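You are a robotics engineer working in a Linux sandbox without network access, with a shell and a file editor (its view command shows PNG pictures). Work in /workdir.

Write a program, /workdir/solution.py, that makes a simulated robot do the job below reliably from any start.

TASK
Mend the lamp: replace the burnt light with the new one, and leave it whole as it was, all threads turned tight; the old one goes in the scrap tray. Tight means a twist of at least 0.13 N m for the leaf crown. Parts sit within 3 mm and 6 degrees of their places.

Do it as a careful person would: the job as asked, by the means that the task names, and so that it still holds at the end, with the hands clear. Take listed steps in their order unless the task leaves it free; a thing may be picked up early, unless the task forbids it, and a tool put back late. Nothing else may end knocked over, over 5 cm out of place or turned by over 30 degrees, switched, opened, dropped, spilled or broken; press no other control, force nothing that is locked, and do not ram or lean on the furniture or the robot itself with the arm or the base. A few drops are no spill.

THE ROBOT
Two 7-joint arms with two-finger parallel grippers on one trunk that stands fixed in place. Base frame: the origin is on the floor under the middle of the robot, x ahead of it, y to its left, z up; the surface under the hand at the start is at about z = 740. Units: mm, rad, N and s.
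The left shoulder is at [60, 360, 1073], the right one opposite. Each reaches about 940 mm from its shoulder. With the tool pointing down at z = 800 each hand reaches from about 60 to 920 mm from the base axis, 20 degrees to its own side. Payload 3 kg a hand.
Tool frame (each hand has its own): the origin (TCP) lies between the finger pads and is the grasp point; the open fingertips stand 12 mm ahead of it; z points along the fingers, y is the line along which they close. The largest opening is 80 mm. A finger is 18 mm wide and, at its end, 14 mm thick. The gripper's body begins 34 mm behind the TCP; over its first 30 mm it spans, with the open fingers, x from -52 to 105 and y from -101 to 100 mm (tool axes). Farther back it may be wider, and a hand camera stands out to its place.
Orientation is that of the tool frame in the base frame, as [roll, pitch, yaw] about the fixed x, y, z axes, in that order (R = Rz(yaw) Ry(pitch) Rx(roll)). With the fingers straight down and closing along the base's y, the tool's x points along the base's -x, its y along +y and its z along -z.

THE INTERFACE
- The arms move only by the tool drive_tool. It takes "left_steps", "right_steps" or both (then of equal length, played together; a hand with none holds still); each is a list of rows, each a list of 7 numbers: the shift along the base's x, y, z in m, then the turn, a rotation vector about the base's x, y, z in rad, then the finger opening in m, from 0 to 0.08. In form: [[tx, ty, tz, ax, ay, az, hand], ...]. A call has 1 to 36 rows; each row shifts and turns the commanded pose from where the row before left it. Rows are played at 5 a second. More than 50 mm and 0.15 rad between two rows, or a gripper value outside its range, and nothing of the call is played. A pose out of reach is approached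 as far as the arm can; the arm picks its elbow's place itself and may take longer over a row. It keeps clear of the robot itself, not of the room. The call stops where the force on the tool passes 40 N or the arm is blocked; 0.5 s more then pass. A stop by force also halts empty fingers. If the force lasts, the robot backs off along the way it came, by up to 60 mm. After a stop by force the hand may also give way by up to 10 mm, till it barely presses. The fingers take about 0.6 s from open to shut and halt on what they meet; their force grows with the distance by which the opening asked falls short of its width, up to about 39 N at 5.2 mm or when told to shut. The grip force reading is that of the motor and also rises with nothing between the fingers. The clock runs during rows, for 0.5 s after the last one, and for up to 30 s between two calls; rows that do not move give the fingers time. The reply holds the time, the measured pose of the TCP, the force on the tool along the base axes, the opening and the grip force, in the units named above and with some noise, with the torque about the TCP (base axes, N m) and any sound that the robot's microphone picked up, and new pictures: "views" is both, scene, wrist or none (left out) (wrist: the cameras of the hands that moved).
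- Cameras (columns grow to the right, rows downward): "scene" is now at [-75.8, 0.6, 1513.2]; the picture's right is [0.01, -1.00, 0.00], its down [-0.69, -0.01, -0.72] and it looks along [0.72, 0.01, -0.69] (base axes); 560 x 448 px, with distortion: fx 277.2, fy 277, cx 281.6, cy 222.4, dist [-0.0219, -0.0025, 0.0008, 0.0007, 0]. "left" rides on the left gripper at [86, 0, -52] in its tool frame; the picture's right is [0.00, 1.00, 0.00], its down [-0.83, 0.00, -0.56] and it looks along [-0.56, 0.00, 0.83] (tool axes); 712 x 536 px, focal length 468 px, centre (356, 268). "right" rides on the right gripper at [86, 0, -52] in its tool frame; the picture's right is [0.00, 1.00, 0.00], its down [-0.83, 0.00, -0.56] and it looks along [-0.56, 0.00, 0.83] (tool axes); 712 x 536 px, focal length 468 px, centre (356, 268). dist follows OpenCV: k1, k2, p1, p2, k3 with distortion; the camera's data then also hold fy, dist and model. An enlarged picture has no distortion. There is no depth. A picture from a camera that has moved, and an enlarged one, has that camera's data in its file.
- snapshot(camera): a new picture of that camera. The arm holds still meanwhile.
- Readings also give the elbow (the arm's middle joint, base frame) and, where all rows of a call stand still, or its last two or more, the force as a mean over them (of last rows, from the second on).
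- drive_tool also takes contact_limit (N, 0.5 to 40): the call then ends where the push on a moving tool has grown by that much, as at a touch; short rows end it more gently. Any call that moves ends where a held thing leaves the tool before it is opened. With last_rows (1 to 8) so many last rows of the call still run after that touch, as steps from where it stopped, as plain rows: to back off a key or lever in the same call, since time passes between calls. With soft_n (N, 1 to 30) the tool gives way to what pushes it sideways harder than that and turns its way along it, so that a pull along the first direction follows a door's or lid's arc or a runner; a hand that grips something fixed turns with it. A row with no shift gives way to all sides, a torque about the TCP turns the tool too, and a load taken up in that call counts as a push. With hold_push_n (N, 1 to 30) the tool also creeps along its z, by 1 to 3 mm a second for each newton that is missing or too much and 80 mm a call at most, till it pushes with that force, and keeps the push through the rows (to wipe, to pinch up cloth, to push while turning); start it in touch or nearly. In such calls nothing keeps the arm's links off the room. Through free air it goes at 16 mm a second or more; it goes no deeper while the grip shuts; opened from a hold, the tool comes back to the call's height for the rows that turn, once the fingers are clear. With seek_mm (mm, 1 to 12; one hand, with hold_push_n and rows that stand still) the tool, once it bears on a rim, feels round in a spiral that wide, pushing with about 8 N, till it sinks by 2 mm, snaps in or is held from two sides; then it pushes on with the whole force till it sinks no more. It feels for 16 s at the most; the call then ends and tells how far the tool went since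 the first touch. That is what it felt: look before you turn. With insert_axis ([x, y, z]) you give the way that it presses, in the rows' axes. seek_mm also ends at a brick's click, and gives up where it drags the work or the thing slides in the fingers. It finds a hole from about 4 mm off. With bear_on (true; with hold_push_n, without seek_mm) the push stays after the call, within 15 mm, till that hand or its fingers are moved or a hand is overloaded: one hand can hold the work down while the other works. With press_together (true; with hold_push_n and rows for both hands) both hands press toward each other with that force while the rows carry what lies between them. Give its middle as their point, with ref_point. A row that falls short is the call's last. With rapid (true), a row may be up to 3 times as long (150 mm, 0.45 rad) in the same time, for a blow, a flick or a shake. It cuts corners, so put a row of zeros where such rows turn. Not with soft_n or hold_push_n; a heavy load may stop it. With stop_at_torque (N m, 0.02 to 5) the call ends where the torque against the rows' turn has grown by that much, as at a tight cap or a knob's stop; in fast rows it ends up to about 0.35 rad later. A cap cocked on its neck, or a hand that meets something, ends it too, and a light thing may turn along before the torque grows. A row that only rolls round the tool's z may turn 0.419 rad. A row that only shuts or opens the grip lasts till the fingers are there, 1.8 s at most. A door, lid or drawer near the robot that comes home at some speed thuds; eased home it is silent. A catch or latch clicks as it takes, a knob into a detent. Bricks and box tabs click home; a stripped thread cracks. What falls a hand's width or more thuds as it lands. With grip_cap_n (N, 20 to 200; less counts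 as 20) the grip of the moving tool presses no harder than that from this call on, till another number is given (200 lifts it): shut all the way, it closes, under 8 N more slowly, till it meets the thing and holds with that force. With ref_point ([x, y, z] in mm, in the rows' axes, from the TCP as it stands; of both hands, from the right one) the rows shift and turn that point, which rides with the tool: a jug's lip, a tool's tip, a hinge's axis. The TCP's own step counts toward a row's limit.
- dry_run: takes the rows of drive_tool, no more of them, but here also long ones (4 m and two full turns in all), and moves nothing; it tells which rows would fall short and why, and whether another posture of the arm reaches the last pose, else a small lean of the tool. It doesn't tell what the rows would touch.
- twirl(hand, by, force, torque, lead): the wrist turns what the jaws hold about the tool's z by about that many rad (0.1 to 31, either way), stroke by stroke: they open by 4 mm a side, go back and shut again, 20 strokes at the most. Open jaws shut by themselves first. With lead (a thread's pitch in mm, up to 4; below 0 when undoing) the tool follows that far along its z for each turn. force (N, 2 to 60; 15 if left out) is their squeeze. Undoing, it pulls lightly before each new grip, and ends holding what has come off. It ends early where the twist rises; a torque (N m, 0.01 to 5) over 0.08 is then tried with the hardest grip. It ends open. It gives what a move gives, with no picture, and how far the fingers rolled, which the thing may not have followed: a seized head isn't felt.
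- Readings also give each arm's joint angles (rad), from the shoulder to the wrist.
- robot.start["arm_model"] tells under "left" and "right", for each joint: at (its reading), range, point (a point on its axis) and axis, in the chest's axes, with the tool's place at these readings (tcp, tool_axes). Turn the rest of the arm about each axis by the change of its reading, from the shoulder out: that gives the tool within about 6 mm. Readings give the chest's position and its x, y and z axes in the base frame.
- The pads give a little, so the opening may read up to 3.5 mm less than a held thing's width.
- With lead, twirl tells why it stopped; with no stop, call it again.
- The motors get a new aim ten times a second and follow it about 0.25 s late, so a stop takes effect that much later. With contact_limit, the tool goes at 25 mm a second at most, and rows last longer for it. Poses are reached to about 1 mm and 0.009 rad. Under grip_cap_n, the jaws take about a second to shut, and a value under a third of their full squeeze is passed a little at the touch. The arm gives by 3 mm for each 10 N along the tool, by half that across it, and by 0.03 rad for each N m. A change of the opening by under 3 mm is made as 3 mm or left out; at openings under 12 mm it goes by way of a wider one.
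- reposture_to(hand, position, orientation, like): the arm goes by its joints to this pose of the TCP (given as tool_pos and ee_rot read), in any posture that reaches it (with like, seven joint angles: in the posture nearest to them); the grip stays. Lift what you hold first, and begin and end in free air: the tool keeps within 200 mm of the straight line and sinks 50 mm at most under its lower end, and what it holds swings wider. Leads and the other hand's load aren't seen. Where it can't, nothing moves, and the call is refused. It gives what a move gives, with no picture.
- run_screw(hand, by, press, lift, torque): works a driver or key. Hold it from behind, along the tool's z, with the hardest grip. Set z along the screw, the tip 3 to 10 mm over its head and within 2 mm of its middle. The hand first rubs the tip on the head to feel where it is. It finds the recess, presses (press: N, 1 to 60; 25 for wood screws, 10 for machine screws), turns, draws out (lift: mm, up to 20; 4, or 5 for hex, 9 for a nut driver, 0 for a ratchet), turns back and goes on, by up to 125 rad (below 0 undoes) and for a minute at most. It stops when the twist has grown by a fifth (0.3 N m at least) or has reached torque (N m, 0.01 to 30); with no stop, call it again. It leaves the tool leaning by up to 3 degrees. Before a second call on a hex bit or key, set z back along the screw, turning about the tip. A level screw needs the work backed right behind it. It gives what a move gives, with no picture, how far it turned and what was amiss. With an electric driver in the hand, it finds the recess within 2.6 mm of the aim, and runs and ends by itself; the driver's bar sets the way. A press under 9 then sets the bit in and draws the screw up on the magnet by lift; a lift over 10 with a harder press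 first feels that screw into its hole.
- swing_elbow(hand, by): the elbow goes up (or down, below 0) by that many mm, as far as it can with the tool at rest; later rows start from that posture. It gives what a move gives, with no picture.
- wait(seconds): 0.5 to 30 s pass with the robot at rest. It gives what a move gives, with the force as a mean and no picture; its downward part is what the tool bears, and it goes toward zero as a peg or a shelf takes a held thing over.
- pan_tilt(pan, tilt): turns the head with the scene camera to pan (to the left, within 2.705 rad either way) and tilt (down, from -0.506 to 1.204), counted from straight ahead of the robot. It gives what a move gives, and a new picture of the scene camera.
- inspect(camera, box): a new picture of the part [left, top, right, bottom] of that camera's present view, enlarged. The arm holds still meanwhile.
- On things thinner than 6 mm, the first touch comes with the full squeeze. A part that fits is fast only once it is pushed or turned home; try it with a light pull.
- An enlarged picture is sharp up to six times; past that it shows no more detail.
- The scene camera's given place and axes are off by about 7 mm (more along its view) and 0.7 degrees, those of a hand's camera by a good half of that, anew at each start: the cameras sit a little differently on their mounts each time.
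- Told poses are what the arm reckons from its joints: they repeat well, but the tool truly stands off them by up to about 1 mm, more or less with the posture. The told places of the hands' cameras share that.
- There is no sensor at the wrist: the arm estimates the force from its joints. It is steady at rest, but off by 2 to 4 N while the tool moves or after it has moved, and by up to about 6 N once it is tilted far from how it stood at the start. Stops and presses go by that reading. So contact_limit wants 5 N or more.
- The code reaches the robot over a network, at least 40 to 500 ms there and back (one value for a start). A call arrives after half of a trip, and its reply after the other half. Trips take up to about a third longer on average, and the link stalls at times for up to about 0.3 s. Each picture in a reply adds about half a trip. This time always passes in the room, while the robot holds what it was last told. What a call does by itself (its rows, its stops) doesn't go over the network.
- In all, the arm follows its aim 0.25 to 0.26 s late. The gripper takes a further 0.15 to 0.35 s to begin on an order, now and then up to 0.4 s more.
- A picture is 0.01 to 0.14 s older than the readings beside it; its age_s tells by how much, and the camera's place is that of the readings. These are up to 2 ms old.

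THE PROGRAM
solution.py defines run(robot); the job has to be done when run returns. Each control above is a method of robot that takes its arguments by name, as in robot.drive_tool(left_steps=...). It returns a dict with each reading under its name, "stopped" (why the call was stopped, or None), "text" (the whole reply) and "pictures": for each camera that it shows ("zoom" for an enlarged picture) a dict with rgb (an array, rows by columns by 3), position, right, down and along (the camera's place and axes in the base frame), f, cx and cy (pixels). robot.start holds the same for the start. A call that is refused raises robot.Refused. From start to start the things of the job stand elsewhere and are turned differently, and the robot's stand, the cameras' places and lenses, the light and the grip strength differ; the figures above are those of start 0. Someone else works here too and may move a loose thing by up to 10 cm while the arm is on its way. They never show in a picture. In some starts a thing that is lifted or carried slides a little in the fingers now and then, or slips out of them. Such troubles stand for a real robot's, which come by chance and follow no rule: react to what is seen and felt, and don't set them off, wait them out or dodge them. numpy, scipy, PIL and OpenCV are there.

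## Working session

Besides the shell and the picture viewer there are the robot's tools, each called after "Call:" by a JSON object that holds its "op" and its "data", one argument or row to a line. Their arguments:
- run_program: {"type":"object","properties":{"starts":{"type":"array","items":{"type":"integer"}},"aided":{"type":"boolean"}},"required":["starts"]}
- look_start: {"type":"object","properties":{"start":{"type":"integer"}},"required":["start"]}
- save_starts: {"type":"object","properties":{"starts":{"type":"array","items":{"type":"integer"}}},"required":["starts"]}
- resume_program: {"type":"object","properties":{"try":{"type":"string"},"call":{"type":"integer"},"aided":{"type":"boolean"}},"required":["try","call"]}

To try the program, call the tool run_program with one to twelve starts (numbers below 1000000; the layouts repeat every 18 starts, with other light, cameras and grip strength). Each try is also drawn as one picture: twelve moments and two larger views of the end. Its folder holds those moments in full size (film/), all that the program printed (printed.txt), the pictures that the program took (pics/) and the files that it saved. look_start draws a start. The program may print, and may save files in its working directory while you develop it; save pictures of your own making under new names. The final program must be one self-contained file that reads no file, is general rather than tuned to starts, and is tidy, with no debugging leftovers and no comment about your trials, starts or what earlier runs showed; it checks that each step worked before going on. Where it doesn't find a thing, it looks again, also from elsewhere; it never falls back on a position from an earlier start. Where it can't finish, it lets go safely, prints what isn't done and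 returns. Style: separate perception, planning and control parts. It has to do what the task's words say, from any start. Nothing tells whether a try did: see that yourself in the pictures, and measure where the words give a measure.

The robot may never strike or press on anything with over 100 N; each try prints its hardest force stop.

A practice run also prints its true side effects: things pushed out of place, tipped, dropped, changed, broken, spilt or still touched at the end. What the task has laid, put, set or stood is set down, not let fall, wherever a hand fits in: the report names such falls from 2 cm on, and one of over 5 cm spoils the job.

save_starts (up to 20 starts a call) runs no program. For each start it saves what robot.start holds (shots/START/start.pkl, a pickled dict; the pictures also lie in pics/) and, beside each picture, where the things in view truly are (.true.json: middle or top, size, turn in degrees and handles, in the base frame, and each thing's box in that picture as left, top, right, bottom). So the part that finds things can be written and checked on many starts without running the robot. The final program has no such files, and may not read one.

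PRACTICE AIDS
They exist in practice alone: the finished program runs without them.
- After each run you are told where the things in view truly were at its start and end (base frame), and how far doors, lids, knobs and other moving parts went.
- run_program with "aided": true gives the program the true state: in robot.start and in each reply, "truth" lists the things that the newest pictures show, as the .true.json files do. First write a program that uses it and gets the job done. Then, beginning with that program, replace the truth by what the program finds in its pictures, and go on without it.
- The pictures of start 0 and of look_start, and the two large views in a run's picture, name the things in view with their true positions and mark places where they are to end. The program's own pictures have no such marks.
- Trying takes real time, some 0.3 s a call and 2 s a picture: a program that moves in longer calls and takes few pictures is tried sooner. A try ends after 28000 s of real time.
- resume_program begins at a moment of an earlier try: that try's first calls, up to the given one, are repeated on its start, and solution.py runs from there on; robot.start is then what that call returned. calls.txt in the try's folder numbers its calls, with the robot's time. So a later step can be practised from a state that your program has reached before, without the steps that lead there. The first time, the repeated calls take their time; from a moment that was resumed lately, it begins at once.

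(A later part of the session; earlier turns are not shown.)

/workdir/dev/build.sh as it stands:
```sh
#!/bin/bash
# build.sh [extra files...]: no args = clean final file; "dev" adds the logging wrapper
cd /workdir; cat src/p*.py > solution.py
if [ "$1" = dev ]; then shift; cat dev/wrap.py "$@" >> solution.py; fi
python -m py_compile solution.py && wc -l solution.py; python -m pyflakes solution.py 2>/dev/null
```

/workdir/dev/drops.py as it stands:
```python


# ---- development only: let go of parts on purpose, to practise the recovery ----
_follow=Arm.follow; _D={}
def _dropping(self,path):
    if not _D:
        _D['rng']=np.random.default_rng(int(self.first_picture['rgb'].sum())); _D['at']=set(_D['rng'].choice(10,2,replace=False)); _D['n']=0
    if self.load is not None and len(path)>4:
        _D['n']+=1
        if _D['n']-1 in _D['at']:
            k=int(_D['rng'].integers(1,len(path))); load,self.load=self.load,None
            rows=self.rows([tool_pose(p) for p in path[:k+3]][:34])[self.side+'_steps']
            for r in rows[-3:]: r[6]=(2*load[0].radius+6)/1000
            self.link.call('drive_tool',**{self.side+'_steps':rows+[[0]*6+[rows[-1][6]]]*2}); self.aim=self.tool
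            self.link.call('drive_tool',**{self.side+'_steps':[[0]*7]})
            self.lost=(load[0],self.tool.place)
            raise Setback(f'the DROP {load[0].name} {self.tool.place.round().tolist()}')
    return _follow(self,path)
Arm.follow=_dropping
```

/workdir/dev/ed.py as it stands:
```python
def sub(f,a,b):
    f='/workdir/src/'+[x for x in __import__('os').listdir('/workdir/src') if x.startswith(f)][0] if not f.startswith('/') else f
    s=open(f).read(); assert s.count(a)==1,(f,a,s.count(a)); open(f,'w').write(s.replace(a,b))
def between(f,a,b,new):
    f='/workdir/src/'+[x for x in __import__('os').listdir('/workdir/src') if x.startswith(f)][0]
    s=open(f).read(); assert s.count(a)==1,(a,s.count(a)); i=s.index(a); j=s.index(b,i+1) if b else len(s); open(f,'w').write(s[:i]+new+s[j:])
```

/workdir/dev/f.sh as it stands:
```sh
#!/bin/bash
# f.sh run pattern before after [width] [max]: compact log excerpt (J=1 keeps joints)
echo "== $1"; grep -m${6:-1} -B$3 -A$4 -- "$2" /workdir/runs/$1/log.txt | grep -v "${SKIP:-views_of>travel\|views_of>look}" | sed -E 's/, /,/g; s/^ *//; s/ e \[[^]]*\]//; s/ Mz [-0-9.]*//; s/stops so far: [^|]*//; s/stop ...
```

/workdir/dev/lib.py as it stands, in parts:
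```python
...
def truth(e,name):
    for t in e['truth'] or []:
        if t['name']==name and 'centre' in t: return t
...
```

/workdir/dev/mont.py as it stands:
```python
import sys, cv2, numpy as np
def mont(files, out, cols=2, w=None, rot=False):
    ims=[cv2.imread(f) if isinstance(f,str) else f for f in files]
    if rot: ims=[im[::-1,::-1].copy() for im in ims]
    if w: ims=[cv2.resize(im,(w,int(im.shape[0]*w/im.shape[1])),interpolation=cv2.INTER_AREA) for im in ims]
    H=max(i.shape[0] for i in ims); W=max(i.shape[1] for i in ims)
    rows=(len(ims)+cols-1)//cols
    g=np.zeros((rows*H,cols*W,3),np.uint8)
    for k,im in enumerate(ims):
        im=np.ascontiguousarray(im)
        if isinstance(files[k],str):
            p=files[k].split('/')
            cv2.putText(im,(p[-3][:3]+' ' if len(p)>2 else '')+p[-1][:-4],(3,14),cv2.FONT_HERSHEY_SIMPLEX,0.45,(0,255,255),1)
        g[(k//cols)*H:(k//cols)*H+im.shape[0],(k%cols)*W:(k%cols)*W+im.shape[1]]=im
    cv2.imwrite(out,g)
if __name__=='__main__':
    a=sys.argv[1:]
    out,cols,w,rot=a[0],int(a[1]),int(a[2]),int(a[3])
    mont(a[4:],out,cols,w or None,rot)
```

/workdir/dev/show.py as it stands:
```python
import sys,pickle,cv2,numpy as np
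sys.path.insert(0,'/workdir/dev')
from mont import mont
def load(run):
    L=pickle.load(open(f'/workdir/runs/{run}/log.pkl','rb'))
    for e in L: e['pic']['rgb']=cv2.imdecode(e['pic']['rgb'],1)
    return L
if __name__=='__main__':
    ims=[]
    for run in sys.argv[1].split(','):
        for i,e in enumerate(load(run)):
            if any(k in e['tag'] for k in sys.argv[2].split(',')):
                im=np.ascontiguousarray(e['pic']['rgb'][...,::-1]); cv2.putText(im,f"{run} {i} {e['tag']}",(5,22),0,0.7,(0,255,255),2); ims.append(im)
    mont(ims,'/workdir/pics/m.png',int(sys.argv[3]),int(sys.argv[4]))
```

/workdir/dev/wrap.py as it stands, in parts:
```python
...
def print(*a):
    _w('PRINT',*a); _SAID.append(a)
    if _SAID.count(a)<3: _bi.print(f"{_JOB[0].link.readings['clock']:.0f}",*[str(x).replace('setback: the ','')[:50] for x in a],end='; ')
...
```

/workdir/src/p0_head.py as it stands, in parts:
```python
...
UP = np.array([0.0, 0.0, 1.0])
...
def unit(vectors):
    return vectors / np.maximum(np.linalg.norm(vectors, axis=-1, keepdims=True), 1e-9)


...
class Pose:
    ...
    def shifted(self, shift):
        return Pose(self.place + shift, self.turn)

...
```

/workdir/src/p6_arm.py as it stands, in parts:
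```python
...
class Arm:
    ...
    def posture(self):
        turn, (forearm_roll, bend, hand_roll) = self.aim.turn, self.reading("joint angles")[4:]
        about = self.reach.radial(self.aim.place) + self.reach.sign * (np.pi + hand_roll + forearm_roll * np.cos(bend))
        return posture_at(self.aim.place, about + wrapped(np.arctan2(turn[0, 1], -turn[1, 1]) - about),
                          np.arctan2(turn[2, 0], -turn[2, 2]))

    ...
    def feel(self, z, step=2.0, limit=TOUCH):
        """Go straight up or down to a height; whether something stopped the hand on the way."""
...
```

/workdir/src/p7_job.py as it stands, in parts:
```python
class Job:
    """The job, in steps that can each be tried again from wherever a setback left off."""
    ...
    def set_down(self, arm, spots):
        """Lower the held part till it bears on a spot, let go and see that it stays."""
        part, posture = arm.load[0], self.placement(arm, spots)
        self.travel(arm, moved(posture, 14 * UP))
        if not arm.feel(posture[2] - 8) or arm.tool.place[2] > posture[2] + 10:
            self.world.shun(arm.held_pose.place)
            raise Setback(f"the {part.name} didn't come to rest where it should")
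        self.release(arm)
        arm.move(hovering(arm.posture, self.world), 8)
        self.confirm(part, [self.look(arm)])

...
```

```bash
cd /workdir; for r in 104 111; do dev/f.sh 022_start$r "isn't where" 8 8 140 1 | grep "SEE\|PIC\|=="; done; dev/f.sh 022_start110 "slipped" 1 70 130 1 | grep -v "set_opening\|travel\|PIC\|centre\|ease"
```

```text
== 022_start104
#211 PIC 35 scrap>pick>close_in>engage>calibrate
#214 PIC 36 scrap>pick>close_in>engage>calibrate
#218 PIC 37 scrap>pick>close_in>look
SEE find_again burnt light None ag [0.02] 0.1s
SEE find_part burnt light [525.3,-177.3,739.9] tilt 0.0 ag [0.46] 0.3s
== 022_start111
#214 PIC 35 scrap>pick>close_in>engage>calibrate
#217 PIC 36 scrap>pick>close_in>engage>calibrate
#221 PIC 37 scrap>pick>close_in>look
SEE find_again burnt light None ag [0.02] 0.1s
SEE find_part burnt light [570.3,-85.4,739.9] tilt 0.0 ag [0.43] 0.5s
== 022_start110
PRINT setback: the leaf crown slipped out of the hand
#81 162 l recover>feel [538.0,187.7,914.4] -0.34 0.007 F [0.2,-0.1,1.2] g 39.0 
#86 173 l untwist>untwist [534.1,597.4,1020.0] 1.2 -0.003 F [-0.7,-0.8,2.9] g 39.0 
#87 174 l untwist>untwist [534.0,597.3,1020.0] 1.2 0.0 F [-0.3,-1.0,2.7] g 39.0 
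SEE find_part leaf crown [544.4,202.3,753.5] tilt 87.8 ag [0.62] 1.3s
SEE find_part leaf crown [544.0,201.4,753.4] tilt 87.2 ag [0.61] 3.4s
SEE find_again leaf crown [544.0,202.1,753.1] tilt 88.2 ag [0.77] 0.1s
#120 228 l pick>close_in [549.8,220.1,808.0] 1.26 -0.501 F [-1.5,-1.0,2.4] g 44.0 
#121 231 l close_in>feel [549.7,219.8,757.6] 1.26 -0.501 F [-1.0,-1.6,1.4] g 44.0 
SEE pose_in_hand leaf crown None ag [0.02] 0.3s
#124 236 l carry>lift [549.1,219.7,802.9] 1.26 -0.501 F [-1.3,-2.3,0.3] g 25.2 
SEE pose_in_hand leaf crown [533.4,210.5,775.0] tilt 13.7 ag [0.45] 0.3s
#130 247 l set_down>feel [533.4,209.9,760.7] 0.4 0.978 F [3.5,-1.5,1.8] g 25.2 row 11: TOUCHQ [0.808,0.562,-0.318,2.372,-2.1,0.71,
#131 248 l set_down>feel [533.3,209.9,760.6] 0.4 0.978 F [3.6,-1.7,1.7] g 25.2 
PRINT setback: the leaf crown didn't come to rest where it should
#132 251 l carry>lift [533.2,209.8,812.5] 0.4 0.975 F [2.6,-1.7,-2.7] g 25.2 
SEE pose_in_hand leaf crown [508.9,90.7,781.8] tilt 11.5 ag [0.38] 0.3s
#138 259 l set_down>feel [509.3,90.7,760.7] 0.17 0.975 F [2.0,-1.7,-0.7] g 25.2 
PRINT setback: the leaf crown didn't come to rest where it should
#139 261 l carry>lift [509.1,90.7,812.7] 0.17 0.975 F [3.1,-0.9,-1.7] g 25.2 
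SEE pose_in_hand leaf crown [535.4,-28.1,788.4] tilt 8.2 ag [0.4] 0.3s
#145 269 l set_down>feel [532.8,-28.5,761.6] 0.02 0.915 F [2.1,0.0,1.2] g 25.2 row 10: TOUCHQ [0.935,0.698,-0.168,2.018,-1.96,0.58
#146 271 l set_down>feel [532.8,-28.5,761.6] 0.02 0.915 F [2.4,0.5,0.9] g 25.2 row 3: TOUCHQ [0.934,0.698,-0.168,2.019,-1.96,0.586
#149 276 l park>set_down [532.5,-28.4,811.1] 0.02 0.915 F [2.2,-1.9,-0.5] g 44.2 
SEE find_again leaf crown [534.8,-28.3,740.0] tilt 0.0 ag [0.61] 0.1s
SEE find_again brass collar [685.0,110.2,834.8] tilt 0.2 ag [0.6] 0.1s
#155 284 l pick>close_in [685.1,109.7,904.4] -0.38 0.202 F [1.3,0.2,1.2] g 61.2 
#156 287 l close_in>feel [685.1,109.3,854.3] -0.38 0.202 F [0.1,-1.4,1.8] g 61.2 
```

```bash
cd /workdir; cat /tmp/seek.out | cut -c1-400 | head -2;  tail -n +3 /tmp/seek.out | grep -v "wide FALSE\|wide rough" | head -24; cat > dev/t_pull.py <<'EOF'
import re,glob,sys,numpy as np
for f in sorted(sum([glob.glob(f'runs/{p}/log.txt') for p in sys.argv[1:]],[])):
    out=[]; cur=[]
    for l in open(f):
        if 'pull_light>strain' in l:
            m=re.match(r'#(\d+) (\d+) (\w) (\S+) (\[.*?\]) .* F (\[.*?\])',l); cur.append((eval(m[5])[2],eval(m[6])[2],'pop' in l,'passed its' in l))
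        elif cur:
            out.append(f"{min(c[1] for c in cur):.0f}/{len(cur)}"+'P'*cur[-1][2]+'S'*cur[-1][3]); cur=[]
    print(f.split('/')[1].replace('_start',':'),' '.join(out),end=' | ')
EOF
python dev/t_pull.py '018*' '02*'
```

```text
Counter({('wide', 'ok'): 126, ('close', 'ok'): 111, ('wide', 'none'): 39, ('close', 'none'): 13, ('wide', 'FALSE'): 12, ('wide', 'rough'): 8, ('wide', 'MISS'): 5, ('close', 'FALSE'): 1})
ok close {'leaf crown': [0.54, 0.58, 0.65], 'burnt light': [0.61, 0.72, 0.73, 0.75], 'brass collar': [0.48, 0.8, 0.86, 0.86], 'new light': [0.54, 0.55, 0.64, 0.68], 'frosted diffuser': [0.58, 0.63, 0.64, 0.67], 'citrine shade': [0.71, 0.71, 0.73, 0.75]}
82 020_start8 47 burnt light wide MISS 0 0 0 0 1.4
83 020_start8 48 burnt light wide MISS 0 0 0 0 0.1
237 021_start2 60 brass collar wide MISS 0 0 0 0 16.5
240 021_start2 69 brass collar wide MISS 0 0 0 0 9.2
250 021_start3 67 citrine shade wide MISS 0 0 0 154 8.0
284 021_start5 64 citrine shade close FALSE 0.72 0 0 None 9.7
018:19 0/10S -1/13P | 018:26 -6/15P | 018:27 -12/18P | 018:28 -13/20P | 018:30 -8/18P | 018:31 -14/17P | 018:32 -16/20P | 018:33 -10/21P | 018:35 -13/16P | 018:36 -14/20P | 018:37 4/10P | 018:47 4/12P | 020:1  | 020:10 -18/7P | 020:11 -7/4P | 020:12 -17/7P | 020:2 -14/6P | 020:3 1/1P | 020:4 -8/3P | 020:5 -10/5P | 020:6 -9/4P | 020:7 -8/3P | 020:8 -8/4P | 020:9 -15/6PS | 021:1 -10/4P | 021:10 -15/6P | 021:11 -1/3P | 021:12 -18/7P | 021:2 -16/6P | 021:3 -6/4P | 021:4 -9/4P | 021:5 -12/6P | 021:6 -8/4P | 021:7 -14/6P | 021:8 -4/3P | 021:9 -10/6P | 022:100 -12/5P | 022:101 -12/6P | 022:102 -9/5P | 022:103 -13/5S -15/5S -12/4P | 022:104 -14/7P | 022:105 -15/7S -16/8P | 022:106 -17/7P | 022:107 -8/4P | 022:108  | 022:109  | 022:110 -12/6P | 022:111 -13/7P | 
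```

```bash
cd /workdir/dev && cat > e1.py <<'EOF'
from ed import *
sub('p7','arm.feel(posture[2] - 8) or','arm.feel(posture[2] - 13) or')
EOF
python e1.py; cat > faketray.py <<'EOF'


_survey=Job.survey
def _s(self):
    _survey(self); W=self.world; away=unit(W.tray.place-W.foot.place); W.tray=W.tray.shifted(50*away+30*np.cross(UP,away))
Job.survey=_s
EOF
cd ..; sed -i 's/choice(10,2/choice(12,2/' dev/drops.py; dev/build.sh dev dev/drops.py dev/faketray.py
```

```text
1984 solution.py
```

Call:
{"op": "run_program", "data": {
  "starts": [13,14,15,16,17,18,19,20,21,22,23,24],
  "aided": true
}}

```text
start 13: the program ran to its end; ended at 815 s after 424 calls; force stops 0; side effects: none; picture: runs/023_start13/film.png
truly, at the start (base frame, mm): citrine shade middle [635.0, 160.0, 804.0], turned -90.0 degrees; brass collar middle [635.0, 160.0, 842.0], turned -90.0 degrees; new light middle [687.0, 60.0, 748.0], turned 112.0 degrees; leaf crown middle [635.0, 160.0, 871.0], turned -90.0 degrees; scrap tray top [508.0, 22.0, 744.0], turned 142.0 degrees; scrap tray middle [508.0, 22.0, 751.0], turned 142.0 degrees; marble lamp foot middle [635.0, 160.0, 800.0], turned -90.0 degrees
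truly, at the end (base frame, mm): citrine shade middle [635.0, 160.0, 804.0], turned 150.0 degrees; brass collar middle [635.0, 160.0, 842.0], turned -91.0 degrees; leaf crown middle [635.0, 160.0, 871.0], turned 19.0 degrees; burnt light middle [477.0, 46.0, 752.0], turned 62.0 degrees; scrap tray top [477.0, 44.0, 744.0], turned 140.0 degrees
237 DROP citrine shade [632.0, -75.0, 838.0]; 525 DROP citrine shade [634.0, 93.0, 950.0]; 797 done: the lamp is mended;

start 14: the program ran to its end; ended at 825 s after 452 calls; force stops 0; side effects: none; picture: runs/023_start14/film.png
truly, at the start (base frame, mm): citrine shade middle [785.0, 60.0, 804.0], turned -90.0 degrees; brass collar middle [785.0, 60.0, 842.0], turned -90.0 degrees; new light middle [659.0, -77.0, 748.0], turned 96.0 degrees; leaf crown middle [785.0, 60.0, 871.0], turned -90.0 degrees; scrap tray top [775.0, -190.0, 744.0], turned -90.0 degrees; marble lamp foot middle [785.0, 60.0, 800.0], turned -90.0 degrees; scrap tray middle [775.0, -190.0, 751.0], turned -90.0 degrees
truly, at the end (base frame, mm): citrine shade middle [785.0, 60.0, 804.0], turned -153.0 degrees; brass collar middle [786.0, 60.0, 842.0], turned -91.0 degrees; leaf crown middle [785.0, 60.0, 871.0], turned 13.0 degrees; burnt light middle [776.0, -190.0, 752.0], turned -24.0 degrees; scrap tray top [775.0, -190.0, 744.0], turned -90.0 degrees
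197 DROP citrine shade [777.0, 261.0, 840.0]; 252 DROP citrine shade [774.0, 261.0, 821.0]; 819 done: the lamp is mended;

start 15: the program ran to its end; ended at 874 s after 580 calls; force stops 0; side effects: pine crown on the floor; picture: runs/023_start15/film.png
truly, at the start (base frame, mm): citrine shade middle [785.0, 160.0, 804.0], turned -90.0 degrees; brass collar middle [785.0, 160.0, 842.0], turned -90.0 degrees; new light middle [656.0, 30.0, 748.0], turned 108.0 degrees; leaf crown middle [785.0, 160.0, 871.0], turned -90.0 degrees; scrap tray top [824.0, -50.0, 744.0], turned 124.0 degrees; scrap tray middle [824.0, -50.0, 751.0], turned 124.0 degrees; marble lamp foot middle [785.0, 160.0, 800.0], turned -90.0 degrees
truly, at the end (base frame, mm): citrine shade middle [785.0, 160.0, 804.0], turned -89.0 degrees; brass collar middle [785.0, 161.0, 842.0], turned -89.0 degrees; new light middle [656.0, 30.0, 748.0], turned 108.0 degrees; scrap tray top [824.0, -50.0, 744.0], turned 124.0 degrees
122 leaf crown slipped out of the hand; 224 leaf crown isn't to be seen; 309 leaf crown isn't to be seen; 576 left arm fell short; 868 not done: take off the leaf crown; take off the brass collar;

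start 16: the program ran to its end; ended at 779 s after 461 calls; force stops 0; side effects: none; picture: runs/023_start16/film.png
truly, at the start (base frame, mm): citrine shade middle [785.0, 160.0, 804.0], turned -90.0 degrees; brass collar middle [785.0, 160.0, 842.0], turned -90.0 degrees; new light middle [664.0, 30.0, 748.0], turned -27.0 degrees; leaf crown middle [785.0, 160.0, 871.0], turned -90.0 degrees; scrap tray top [775.0, -90.0, 744.0], turned -90.0 degrees; marble lamp foot middle [785.0, 160.0, 800.0], turned -90.0 degrees
truly, at the end (base frame, mm): citrine shade middle [785.0, 160.0, 804.0], turned -69.0 degrees; brass collar middle [785.0, 160.0, 842.0], turned -90.0 degrees; leaf crown middle [785.0, 160.0, 871.0], turned -166.0 degrees; burnt light middle [776.0, -90.0, 752.0], turned -55.0 degrees; scrap tray top [775.0, -90.0, 744.0], turned -90.0 degrees
126 DROP leaf crown [697.0, 196.0, 891.0]; 230 DROP citrine shade [662.0, 352.0, 854.0]; 773 done: the lamp is mended;

start 17: the program ran to its end; ended at 785 s after 462 calls; force stops 0; side effects: none; picture: runs/023_start17/film.png
truly, at the start (base frame, mm): citrine shade middle [685.0, 110.0, 804.0], turned -90.0 degrees; brass collar middle [685.0, 110.0, 842.0], turned -90.0 degrees; new light middle [667.0, -126.0, 748.0], turned -78.0 degrees; leaf crown middle [685.0, 110.0, 871.0], turned -90.0 degrees; scrap tray top [750.0, -18.0, 744.0], turned -11.0 degrees; marble lamp foot middle [685.0, 110.0, 800.0], turned -90.0 degrees; scrap tray middle [750.0, -18.0, 751.0], turned -11.0 degrees
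truly, at the end (base frame, mm): citrine shade middle [686.0, 110.0, 804.0], turned -90.0 degrees; brass collar middle [685.0, 110.0, 842.0], turned -90.0 degrees; leaf crown middle [685.0, 110.0, 871.0], turned 105.0 degrees; burnt light middle [751.0, -17.0, 752.0], turned 161.0 degrees; scrap tray top [750.0, -18.0, 744.0], turned -11.0 degrees
141 DROP leaf crown [579.0, 166.0, 841.0]; 373 DROP burnt light [666.0, 82.0, 893.0]; 431 new light isn't where it was; 780 done: the lamp is mended;

start 18: the program ran to its end; ended at 753 s after 444 calls; force stops 0; side effects: none; picture: runs/023_start18/film.png
truly, at the start (base frame, mm): citrine shade middle [735.0, 210.0, 804.0], turned -90.0 degrees; brass collar middle [735.0, 210.0, 842.0], turned -90.0 degrees; new light middle [622.0, 158.0, 748.0], turned 0.0 degrees; leaf crown middle [735.0, 210.0, 871.0], turned -90.0 degrees; scrap tray top [725.0, -40.0, 744.0], turned -90.0 degrees; marble lamp foot middle [735.0, 210.0, 800.0], turned -90.0 degrees; scrap tray middle [725.0, -40.0, 751.0], turned -90.0 degrees
truly, at the end (base frame, mm): citrine shade middle [736.0, 210.0, 804.0], turned 168.0 degrees; brass collar middle [735.0, 210.0, 842.0], turned -89.0 degrees; leaf crown middle [735.0, 210.0, 871.0], turned 124.0 degrees; burnt light middle [725.0, -41.0, 752.0], turned -12.0 degrees; scrap tray top [725.0, -41.0, 744.0], turned -90.0 degrees
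131 DROP leaf crown [673.0, 311.0, 847.0]; 201 brass collar didn't come to rest where it should; 239 DROP citrine shade [537.0, 309.0, 840.0]; 304 left hand finds no free way; 310 left hand finds no free way; 747 done: the lamp is mended;

start 19: the program ran to its end; ended at 680 s after 433 calls; force stops 0; side effects: pine burnt was dropped, not set down; picture: runs/023_start19/film.png
truly, at the start (base frame, mm): citrine shade middle [635.0, 10.0, 804.0], turned -90.0 degrees; brass collar middle [635.0, 10.0, 842.0], turned -90.0 degrees; new light middle [669.0, -133.0, 748.0], turned 95.0 degrees; leaf crown middle [635.0, 10.0, 871.0], turned -90.0 degrees; scrap tray top [625.0, -240.0, 744.0], turned -90.0 degrees; marble lamp foot middle [635.0, 10.0, 800.0], turned -90.0 degrees; scrap tray middle [625.0, -240.0, 751.0], turned -90.0 degrees
truly, at the end (base frame, mm): frosted diffuser middle [610.0, 212.0, 770.0], turned -74.0 degrees; citrine shade middle [707.0, 165.0, 776.0], turned -75.0 degrees; brass collar middle [490.0, 91.0, 747.0], turned -91.0 degrees; new light middle [669.0, -133.0, 748.0], turned 95.0 degrees; leaf crown middle [538.0, -124.0, 762.0], turned 134.0 degrees; scrap tray top [625.0, -240.0, 744.0], turned -90.0 degrees
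334 DROP burnt light [521.0, -109.0, 898.0]; 482 burnt light has moved; 492 burnt light has moved; 567 burnt light isn't where it was; 668 not done: put the burnt light in the scrap tray; fit the new;

start 20: the program ran to its end; ended at 840 s after 509 calls; force stops 0; side effects: pine burnt was dropped, not set down; picture: runs/023_start20/film.png
truly, at the start (base frame, mm): citrine shade middle [685.0, 110.0, 804.0], turned -90.0 degrees; brass collar middle [685.0, 110.0, 842.0], turned -90.0 degrees; new light middle [752.0, -86.0, 748.0], turned 58.0 degrees; leaf crown middle [685.0, 110.0, 871.0], turned -90.0 degrees; scrap tray top [644.0, -128.0, 744.0], turned 126.0 degrees; scrap tray middle [644.0, -128.0, 751.0], turned 126.0 degrees; marble lamp foot middle [685.0, 110.0, 800.0], turned -90.0 degrees
truly, at the end (base frame, mm): citrine shade middle [686.0, 110.0, 804.0], turned -91.0 degrees; brass collar middle [685.0, 110.0, 842.0], turned -91.0 degrees; leaf crown middle [685.0, 110.0, 871.0], turned 16.0 degrees; burnt light middle [633.0, -147.0, 752.0], turned 166.0 degrees; scrap tray top [622.0, -141.0, 744.0], turned 128.0 degrees
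320 DROP burnt light [674.0, -70.0, 847.0]; 348 hand met something on its way to the burnt light; 379 hand met something on its way to the burnt light; 445 DROP burnt light [592.0, -118.0, 927.0]; 460 burnt light isn't where it was; 834 done: the lamp is mended;

start 21: the program ran to its end; ended at 1429 s after 873 calls; force stops 0; side effects: pine burnt was dropped, not set down; picture: runs/023_start21/film.png
truly, at the start (base frame, mm): citrine shade middle [785.0, 10.0, 804.0], turned -90.0 degrees; brass collar middle [785.0, 10.0, 842.0], turned -90.0 degrees; new light middle [649.0, -52.0, 748.0], turned 151.0 degrees; leaf crown middle [785.0, 10.0, 871.0], turned -90.0 degrees; scrap tray top [761.0, -230.0, 744.0], turned -56.0 degrees; scrap tray middle [761.0, -230.0, 751.0], turned -56.0 degrees
truly, at the end (base frame, mm): frosted diffuser middle [777.0, 283.0, 770.0], turned -70.0 degrees; citrine shade middle [609.0, 212.0, 776.0], turned -79.0 degrees; brass collar middle [633.0, 93.0, 747.0], turned -89.0 degrees; new light middle [649.0, -52.0, 748.0], turned 151.0 degrees; leaf crown middle [730.0, 164.0, 762.0], turned 156.0 degrees; burnt light middle [1129.0, 426.0, 754.0], turned 94.0 degrees; scrap tray top [761.0, -230.0, 744.0], turned -56.0 degrees
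165 DROP brass collar [633.0, 92.0, 798.0]; 352 DROP burnt light [660.0, 88.0, 928.0]; 475 burnt light isn't to be seen; 610 burnt light isn't to be seen; 1420 not done: put the burnt light in the scrap tray; fit the new;

start 22: the program ran to its end; ended at 1507 s after 919 calls; force stops 0; side effects: none; picture: runs/023_start22/film.png
truly, at the start (base frame, mm): citrine shade middle [785.0, 160.0, 804.0], turned -90.0 degrees; brass collar middle [785.0, 160.0, 842.0], turned -90.0 degrees; new light middle [645.0, 48.0, 748.0], turned 108.0 degrees; leaf crown middle [785.0, 160.0, 871.0], turned -90.0 degrees; scrap tray top [775.0, -90.0, 744.0], turned -90.0 degrees; scrap tray middle [775.0, -90.0, 751.0], turned -90.0 degrees
truly, at the end (base frame, mm): citrine shade middle [785.0, 160.0, 804.0], turned -89.0 degrees; brass collar middle [784.0, 160.0, 842.0], turned -90.0 degrees; leaf crown middle [785.0, 160.0, 871.0], turned 19.0 degrees; burnt light middle [775.0, -89.0, 752.0], turned 124.0 degrees; scrap tray top [775.0, -90.0, 744.0], turned -90.0 degrees
342 DROP burnt light [799.0, -141.0, 803.0]; 472 DROP new light [782.0, 160.0, 891.0]; 638 new light isn't to be seen; 845 new light isn't to be seen; 1139 setback: no hand gets at the new light; 1502 done: the lamp is mended;

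start 23: the program ran to its end; ended at 846 s after 478 calls; force stops 0; side effects: none; picture: runs/023_start23/film.png
truly, at the start (base frame, mm): citrine shade middle [735.0, 110.0, 804.0], turned -90.0 degrees; brass collar middle [735.0, 110.0, 842.0], turned -90.0 degrees; new light middle [754.0, -18.0, 748.0], turned 24.0 degrees; leaf crown middle [735.0, 110.0, 871.0], turned -90.0 degrees; scrap tray top [725.0, -140.0, 744.0], turned -90.0 degrees; scrap tray middle [725.0, -140.0, 751.0], turned -90.0 degrees
truly, at the end (base frame, mm): citrine shade middle [735.0, 109.0, 804.0], turned -93.0 degrees; brass collar middle [735.0, 109.0, 842.0], turned -92.0 degrees; leaf crown middle [735.0, 110.0, 871.0], turned 110.0 degrees; burnt light middle [725.0, -140.0, 752.0], turned -85.0 degrees; scrap tray top [725.0, -140.0, 744.0], turned -90.0 degrees
138 DROP leaf crown [619.0, 167.0, 851.0]; 417 DROP burnt light [612.0, -14.0, 897.0]; 567 citrine shade slipped out of the hand; 840 done: the lamp is mended;

start 24: the program ran to its end; ended at 862 s after 466 calls; force stops 0; side effects: none; picture: runs/023_start24/film.png
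truly, at the start (base frame, mm): citrine shade middle [635.0, 160.0, 804.0], turned -90.0 degrees; brass collar middle [635.0, 160.0, 842.0], turned -90.0 degrees; new light middle [523.0, 114.0, 748.0], turned 66.0 degrees; leaf crown middle [635.0, 160.0, 871.0], turned -90.0 degrees; scrap tray top [519.0, -16.0, 744.0], turned -107.0 degrees; scrap tray middle [519.0, -16.0, 751.0], turned -107.0 degrees; marble lamp foot middle [635.0, 160.0, 800.0], turned -90.0 degrees
truly, at the end (base frame, mm): citrine shade middle [635.0, 158.0, 804.0], turned 165.0 degrees; brass collar middle [635.0, 159.0, 842.0], turned -89.0 degrees; leaf crown middle [635.0, 160.0, 871.0], turned 15.0 degrees; burnt light middle [519.0, -17.0, 752.0], turned 21.0 degrees; scrap tray top [519.0, -16.0, 744.0], turned -107.0 degrees
200 DROP brass collar [682.0, -4.0, 866.0]; 509 DROP citrine shade [636.0, 158.0, 933.0]; 612 citrine shade has moved; 856 done: the lamp is mended;
```

```bash
cd /workdir; dev/f.sh 023_start15 "slipped" 7 0 230 1; grep -m3 "heard" runs/023_start15/log.txt | sed -E 's/\[.*heard/heard/' | cut -c1-150;  dev/f.sh 023_start20 "hand met" 7 0 150 2 | grep -v PIC; python - <<'EOF'
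import sys; sys.path.insert(0,'/workdir/dev')
from lib import *
for run in('023_start13','023_start20'):
    last=None
    for i,e in enumerate(pickle.load(open(f'runs/{run}/log.pkl','rb'))):
        t=truth(e,'scrap tray')
        if t and (last is None or np.hypot(*(np.array(t['centre'])-last)[:2])>3): print(run,i,e['call'],e['tag'],t['centre']); last=np.array(t['centre'])
EOF
```

```text
== 023_start15
#74 117 l unscrew>tug [785.2,160.2,875.4] -1.95 -0.0 F [1.1,0.9,-1.2] g 26.0 
#75 118 l carry>lift [785.3,160.3,876.1] -1.95 -0.0 F [1.0,1.1,-1.5] g 26.0 
#76 120 l lift>feel [785.3,160.4,889.7] -1.95 -0.0 F [1.2,0.9,-1.6] g 26.0 
#77 PIC 10 take_off>park>carry>lift>look_in_hand>look
SEE pose_in_hand leaf crown [785.2,159.8,872.0] tilt 0.3  ERR [0.1,-0.3] z 872.0 tilt 0 ag [0.59] 0.4s
SEE sight_foot lamp foot [785.0,157.9,740.0] tilt 0.0  ERR [0.0,-2.1] z 740.0 tilt 0 ag [] 0.1s
#79 122 l carry>travel [696.8,186.9,898.2] -2.03 0.002 F [0.6,-0.8,-0.9] g 0.0 heard: thud,thud | row 4: the held thing left the toolQ [0.841,0.654,-0.663,1.752,0.499,0.908,1.077] [260.0,211.9,1283.9]
PRINT setback: the leaf crown slipped out of the hand
#79 122 l carry>travel heard: thud, thud | stopped in row 4 (left hand): the held thing left the tool; the commanded pose is now the measured o Q [0.8
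#80 123 l recover>set_opening heard: thud Q [0.841, 0.654, -0.663, 1.751, 0.499, 0.909, 1.077] [260.0, 211.9, 1283.9]
== 023_start20
SEE find_again burnt light [697.8,-95.5,740.7] tilt 0.0  ERR [-0.2,-0.5] z 740.0 tilt 0 ag [0.77] 0.1s
#216 342 l pick>close_in [694.8,-97.0,808.1] 0.43 0.597 F [0.4,-0.3,-0.2] g 45.9 
#217 344 l close_in>feel [695.6,-96.8,765.8] 0.43 0.597 F [-1.1,-0.9,0.9] g 45.9 row 10: TOUCHQ [0.775,1.098,-0.119,1.227,-0.719,0.698,-1.449] [295.2,
#218 346 l close_in>feel [695.4,-97.2,764.7] 0.43 0.599 F [-1.2,0.8,0.8] g 45.9 row 2: TOUCHQ [0.777,1.098,-0.12,1.23,-0.723,0.689,-1.44] [294.0,144.0
#219 347 l close_in>feel [695.9,-96.3,762.4] 0.43 0.599 F [0.0,1.9,1.5] g 45.9 row 2: TOUCHQ [0.773,1.103,-0.12,1.227,-0.723,0.688,-1.44] [295.0,144.0
#220 348 l close_in>feel [695.4,-96.6,762.3] 0.43 0.599 F [-0.2,1.9,1.2] g 45.9 row 1: TOUCHQ [0.775,1.103,-0.122,1.23,-0.724,0.684,-1.433] [295.0,143
PRINT setback: the hand met something on its way to the burnt light
--
SEE find_again burnt light [697.9,-95.4,740.9] tilt 0.0  ERR [-0.1,-0.4] z 740.0 tilt 0 ag [0.78] 0.1s
#236 372 l pick>close_in [696.0,-97.7,808.0] 0.95 0.595 F [0.7,-0.1,-1.0] g 45.9 
#237 375 l close_in>feel [696.5,-97.2,766.6] 0.95 0.595 F [-2.0,-1.9,0.6] g 45.9 row 10: TOUCHQ [0.88,1.396,-0.337,0.667,-0.271,1.211,-1.285] [287.9,1
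#238 376 l close_in>feel [696.4,-97.4,765.1] 0.95 0.595 F [-0.5,-2.4,0.1] g 45.9 row 2: TOUCHQ [0.876,1.403,-0.337,0.656,-0.271,1.215,-1.285] [288.9,1
#239 378 l close_in>feel [696.3,-97.7,763.7] 0.95 0.595 F [-0.4,-0.7,0.3] g 45.9 row 2: TOUCHQ [0.876,1.41,-0.335,0.648,-0.272,1.22,-1.285] [289.0,127
#240 379 l close_in>feel [696.3,-97.7,762.8] 0.95 0.595 F [-0.4,-0.5,0.8] g 45.9 row 2: TOUCHQ [0.873,1.417,-0.333,0.635,-0.272,1.222,-1.285] [289.0,1
PRINT setback: the hand met something on its way to the burnt light
023_start13 1 8 survey calibrate [508.0, 22.0, 751.0]
023_start13 26 148 locate seek views_of look [477.0, 45.0, 751.0]
023_start20 1 8 survey calibrate [644.0, -128.0, 751.0]
023_start20 37 225 locate seek views_of look [641.0, -131.0, 751.0]
023_start20 41 245 locate seek views_of look [634.0, -131.0, 751.0]
023_start20 45 263 locate seek views_of look [622.0, -141.0, 751.0]
```

```bash
cd /workdir; grep -m2 "SEE find_part citrine" runs/023_start13/log.txt | cut -c1-120;  dev/f.sh 023_start18 "didn't come to rest" 5 0 150 1;  J=1 dev/f.sh 023_start18 "no free way" 4 8 170 1; ls runs/023_start18/noway*; for r in 19 22; do echo == $r; grep -A3000 "DROP $([ $r = 19 ] && echo burnt || echo new)" runs/023_start$r/log.txt | grep "SEE find_\|PRINT" | grep -v "None ag \[\]" | sed -E 's/, /,/g; s/^ *SEE //' | cut -c1-120 | head -16; done
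```

```text
     SEE find_part citrine shade [624.7, 13.4, 765.0] tilt 90.8  ERR [0.2, 0.1] z 729.0 tilt 90 ag [0.89] 9.9s
     SEE find_part citrine shade [565.0, 54.2, 768.0] tilt 89.9  ERR [-0.6, -0.5] z 729.0 tilt 90 ag [0.77] 8.6s
== 023_start18
#125 198 l carry>travel [705.8,44.5,798.8] -0.45 0.195 F [-0.9,-0.9,-1.6] g 41.7 
#126 PIC 21 take_off>park>carry>look_in_hand>look
SEE pose_in_hand brass collar [706.4,44.3,779.3] tilt 0.1  ERR [-0.6,0.3] z 780.0 tilt 0 ag [0.78] 0.5s
#128 200 l set_down>travel [705.9,44.5,774.7] -0.45 0.195 F [1.8,1.0,1.9] g 41.7 
#129 201 l set_down>feel [705.7,44.3,774.6] -0.45 0.195 F [1.0,1.8,2.1] g 41.7 row 3: TOUCHQ [-0.084,1.014,0.625,1.569,-0.881,0.637,-2.642] [366.9,336
PRINT setback: the brass collar didn't come to rest where it should
== 023_start18
#187 297 l close_in>set_opening [399.7,499.5,1089.6] 1.2 0.001 F [0.3,-0.2,2.1] g 75.5  Q [-1.15,-0.744,0.66,2.56,0.452,1.241,-2.73]
#189 300 l travel>untwist [571.3,615.7,1020.1] 1.2 0.62 F [0.1,-1.9,-0.5] g 75.5  Q [-1.988,-0.501,1.576,2.384,0.084,0.337,-2.314]
#190 303 l untwist>untwist [533.5,597.6,1020.2] 1.2 0.001 F [0.2,-0.5,0.8] g 75.5  Q [-0.595,0.002,0.131,2.204,0.002,0.93,-2.403]
#191 304 l untwist>untwist [533.6,597.5,1020.4] 1.2 0.001 F [0.2,-0.3,0.7] g 75.5  Q [-0.597,0.002,0.131,2.204,0.002,0.93,-2.403]
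PRINT setback: the left hand finds no free way
#193 307 l travel>untwist [555.0,651.7,1020.1] 1.2 0.62 F [-2.0,-1.1,-0.8] g 75.5  Q [-0.618,0.009,0.112,2.325,-0.923,0.485,-1.684]
#194 309 l untwist>untwist [516.5,628.2,1019.7] 1.2 0.0 F [-1.2,-0.6,0.8] g 75.5  Q [-0.627,0.003,0.096,2.203,0.0,0.935,-2.471]
#195 310 l untwist>untwist [516.5,628.5,1019.7] 1.2 0.0 F [-1.0,-0.7,0.6] g 75.5  Q [-0.627,0.005,0.096,2.203,-0.002,0.935,-2.471]
PRINT setback: the left hand finds no free way
#197 313 l close_in>travel [475.1,297.9,850.6] 1.16 0.302 F [0.3,-1.3,-1.8] g 75.5  Q [-0.311,0.101,0.463,2.642,-0.829,0.464,-1.073]
#198 PIC 35 take_off>pick>close_in>look
SEE find_again citrine shade [476.2,299.7,740.3] tilt 0.2  ERR [0.1,-0.4] z 740.0 tilt 180 ag [0.83] 0.1s
#199 314 l pick>close_in [475.1,298.3,850.7] 1.16 0.302 F [0.0,-1.6,-2.1] g 75.5  Q [-0.312,0.101,0.461,2.642,-0.827,0.463,-1.075]
runs/023_start18/noway1.pkl
runs/023_start18/noway2.pkl
runs/023_start18/noway3.pkl
runs/023_start18/noway4.pkl
== 19
PRINT setback: the DROP burnt light [521.0,-109.0,898.0]
find_part burnt light [300.0,-170.1,775.6] tilt 120.3  ERR [143.5,-263.0] z 46.0 tilt 0 ag [0.66] 3.7s
find_part burnt light [288.3,-185.3,774.4] tilt 113.5  ERR [132.1,-278.2] z 46.0 tilt 0 ag [0.57] 8.6s
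find_part burnt light [288.8,-564.9,773.0] tilt 113.1  ERR [132.7,-658.1] z 46.0 tilt 0 ag [0.49] 9.2s
find_part burnt light [288.6,-567.0,771.5] tilt 111.9  ERR [132.6,-660.0] z 46.0 tilt 0 ag [0.54] 6.1s
find_again burnt light [281.4,-563.7,771.0] tilt 103.3  ERR [125.7,-656.7] z 46.0 tilt 0 ag [0.56] 0.1s
PRINT setback: the burnt light has moved
find_again burnt light [280.5,-554.8,771.3] tilt 101.4  ERR [124.8,-647.8] z 46.0 tilt 0 ag [0.54] 0.1s
PRINT setback: the burnt light has moved
find_again burnt light [280.3,-544.8,771.8] tilt 101.2  ERR [124.6,-637.8] z 46.0 tilt 0 ag [0.53] 0.1s
PRINT setback: the burnt light has moved
find_again burnt light [276.8,-539.2,771.4] tilt 95.9  ERR [121.3,-632.2] z 46.0 tilt 0 ag [0.55] 0.1s
PRINT setback: the burnt light has moved
find_again burnt light [280.5,-531.5,771.7] tilt 95.4  ERR [125.0,-624.4] z 46.0 tilt 0 ag [0.59] 0.1s
PRINT setback: the burnt light has moved
find_again burnt light [282.9,-528.2,771.3] tilt 92.5  ERR [127.4,-621.2] z 46.0 tilt 0 ag [0.62] 0.1s
== 22
PRINT setback: the DROP new light [782.0,160.0,891.0]
find_on_rod new light None ag [0.3] 0.1s
find_part new light [796.6,211.7,780.9] tilt 77.9  ERR [8.5,45.3] z 845.0 tilt 32 ag [0.53] 4.4s
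find_part new light [865.5,202.4,751.7] tilt 74.9  ERR [75.1,50.2] z 845.0 tilt 32 ag [0.52] 3.7s
find_part new light [965.6,-59.0,753.9] tilt 98.6  ERR [180.4,-211.2] z 845.0 tilt 32 ag [0.54] 7.6s
find_part new light [1086.0,-71.9,750.3] tilt 68.1  ERR [299.1,-224.1] z 845.0 tilt 32 ag [0.65] 5.6s
find_part new light [456.3,685.3,772.7] tilt 107.3  ERR [-324.5,526.2] z 845.0 tilt 32 ag [0.52] 2.8s
find_part new light None ag [0.48] 4.5s
PRINT setback: the new light isn't to be seen
find_on_rod new light None ag [0.29] 0.1s
find_part new light [798.7,197.2,783.9] tilt 105.1  ERR [11.3,45.5] z 845.0 tilt 32 ag [0.53] 3.9s
find_part new light [864.5,203.3,751.8] tilt 74.3  ERR [74.1,51.1] z 845.0 tilt 32 ag [0.43] 2.1s
find_part new light [967.3,-43.3,752.7] tilt 83.9  ERR [176.7,-209.3] z 845.0 tilt 32 ag [0.62] 5.8s
find_part new light [967.3,747.0,757.7] tilt 156.1  ERR [177.5,585.5] z 845.0 tilt 32 ag [0.51] 2.3s
find_part new light [1084.5,-72.0,751.2] tilt 68.2  ERR [297.6,-224.1] z 845.0 tilt 32 ag [0.62] 6.6s
find_part new light [456.9,685.7,772.4] tilt 106.8  ERR [-323.9,526.6] z 845.0 tilt 32 ag [0.47] 2.2s
```

```bash
cd /workdir; for r in 100 108 102; do echo == $r; grep "screw_on>tighten" runs/022_start$r/log.txt | grep "rolled\|twist" | sed -E 's/, /,/g; s/ e \[[^]]*\]//; s/ Q .*//; s/screw_on>tighten//; s/F \[[^]]*\]//' | cut -c1-170 | tail -3; done; grep -h "twirl" runs/022_start100/calls.txt | tail -1 | cut -c1-300
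```

```text
== 100
#333 635 l  [784.5,159.8,866.2] 0.73 0.004  Mz -0.12 g 41.6 fingers rolled: 3.194 | strokes: 2
#337 656 l  [785.6,159.8,866.9] 3.03 -0.002  Mz -0.17 g 41.6 fingers rolled: 1.536 | strokes: 3 | stopped: the twist at the wrist rose to the torque asked for
#341 671 l  [784.7,159.7,866.6] -2.51 0.002  Mz 0.03 g 40.5 fingers rolled: 0.035 | strokes: 2 | stopped: the twist at the wrist rose to the torque asked for
== 108
#323 659 l  [734.8,210.3,866.1] 0.78 -0.0  Mz 0.26 g 41.6 fingers rolled: 3.194 | strokes: 2
#327 680 l  [734.8,211.4,866.3] 3.04 0.002  Mz 0.19 g 41.3 fingers rolled: 1.518 | strokes: 3 | stopped: the twist at the wrist rose to the torque asked for
#331 696 l  [734.4,210.6,866.2] -2.39 0.004  Mz 0.13 g 40.6 fingers rolled: 0.017 | strokes: 2 | stopped: the twist at the wrist rose to the torque asked for
== 102
#372 576 l  [735.0,60.8,867.5] 0.58 0.0  Mz 0.0 g 41.7 fingers rolled: 3.194 | strokes: 2
#376 596 l  [734.6,59.8,866.8] 2.96 0.002  Mz 0.0 g 41.7 fingers rolled: 1.518 | strokes: 3 | stopped: the twist at the wrist rose to the torque asked for
#380 610 l  [735.0,59.9,866.4] -2.64 0.004  Mz -0.11 g 41.1 fingers rolled: 0.017 | strokes: 2 | stopped: the twist at the wrist rose to the torque asked for
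341 671.3 s twirl
```

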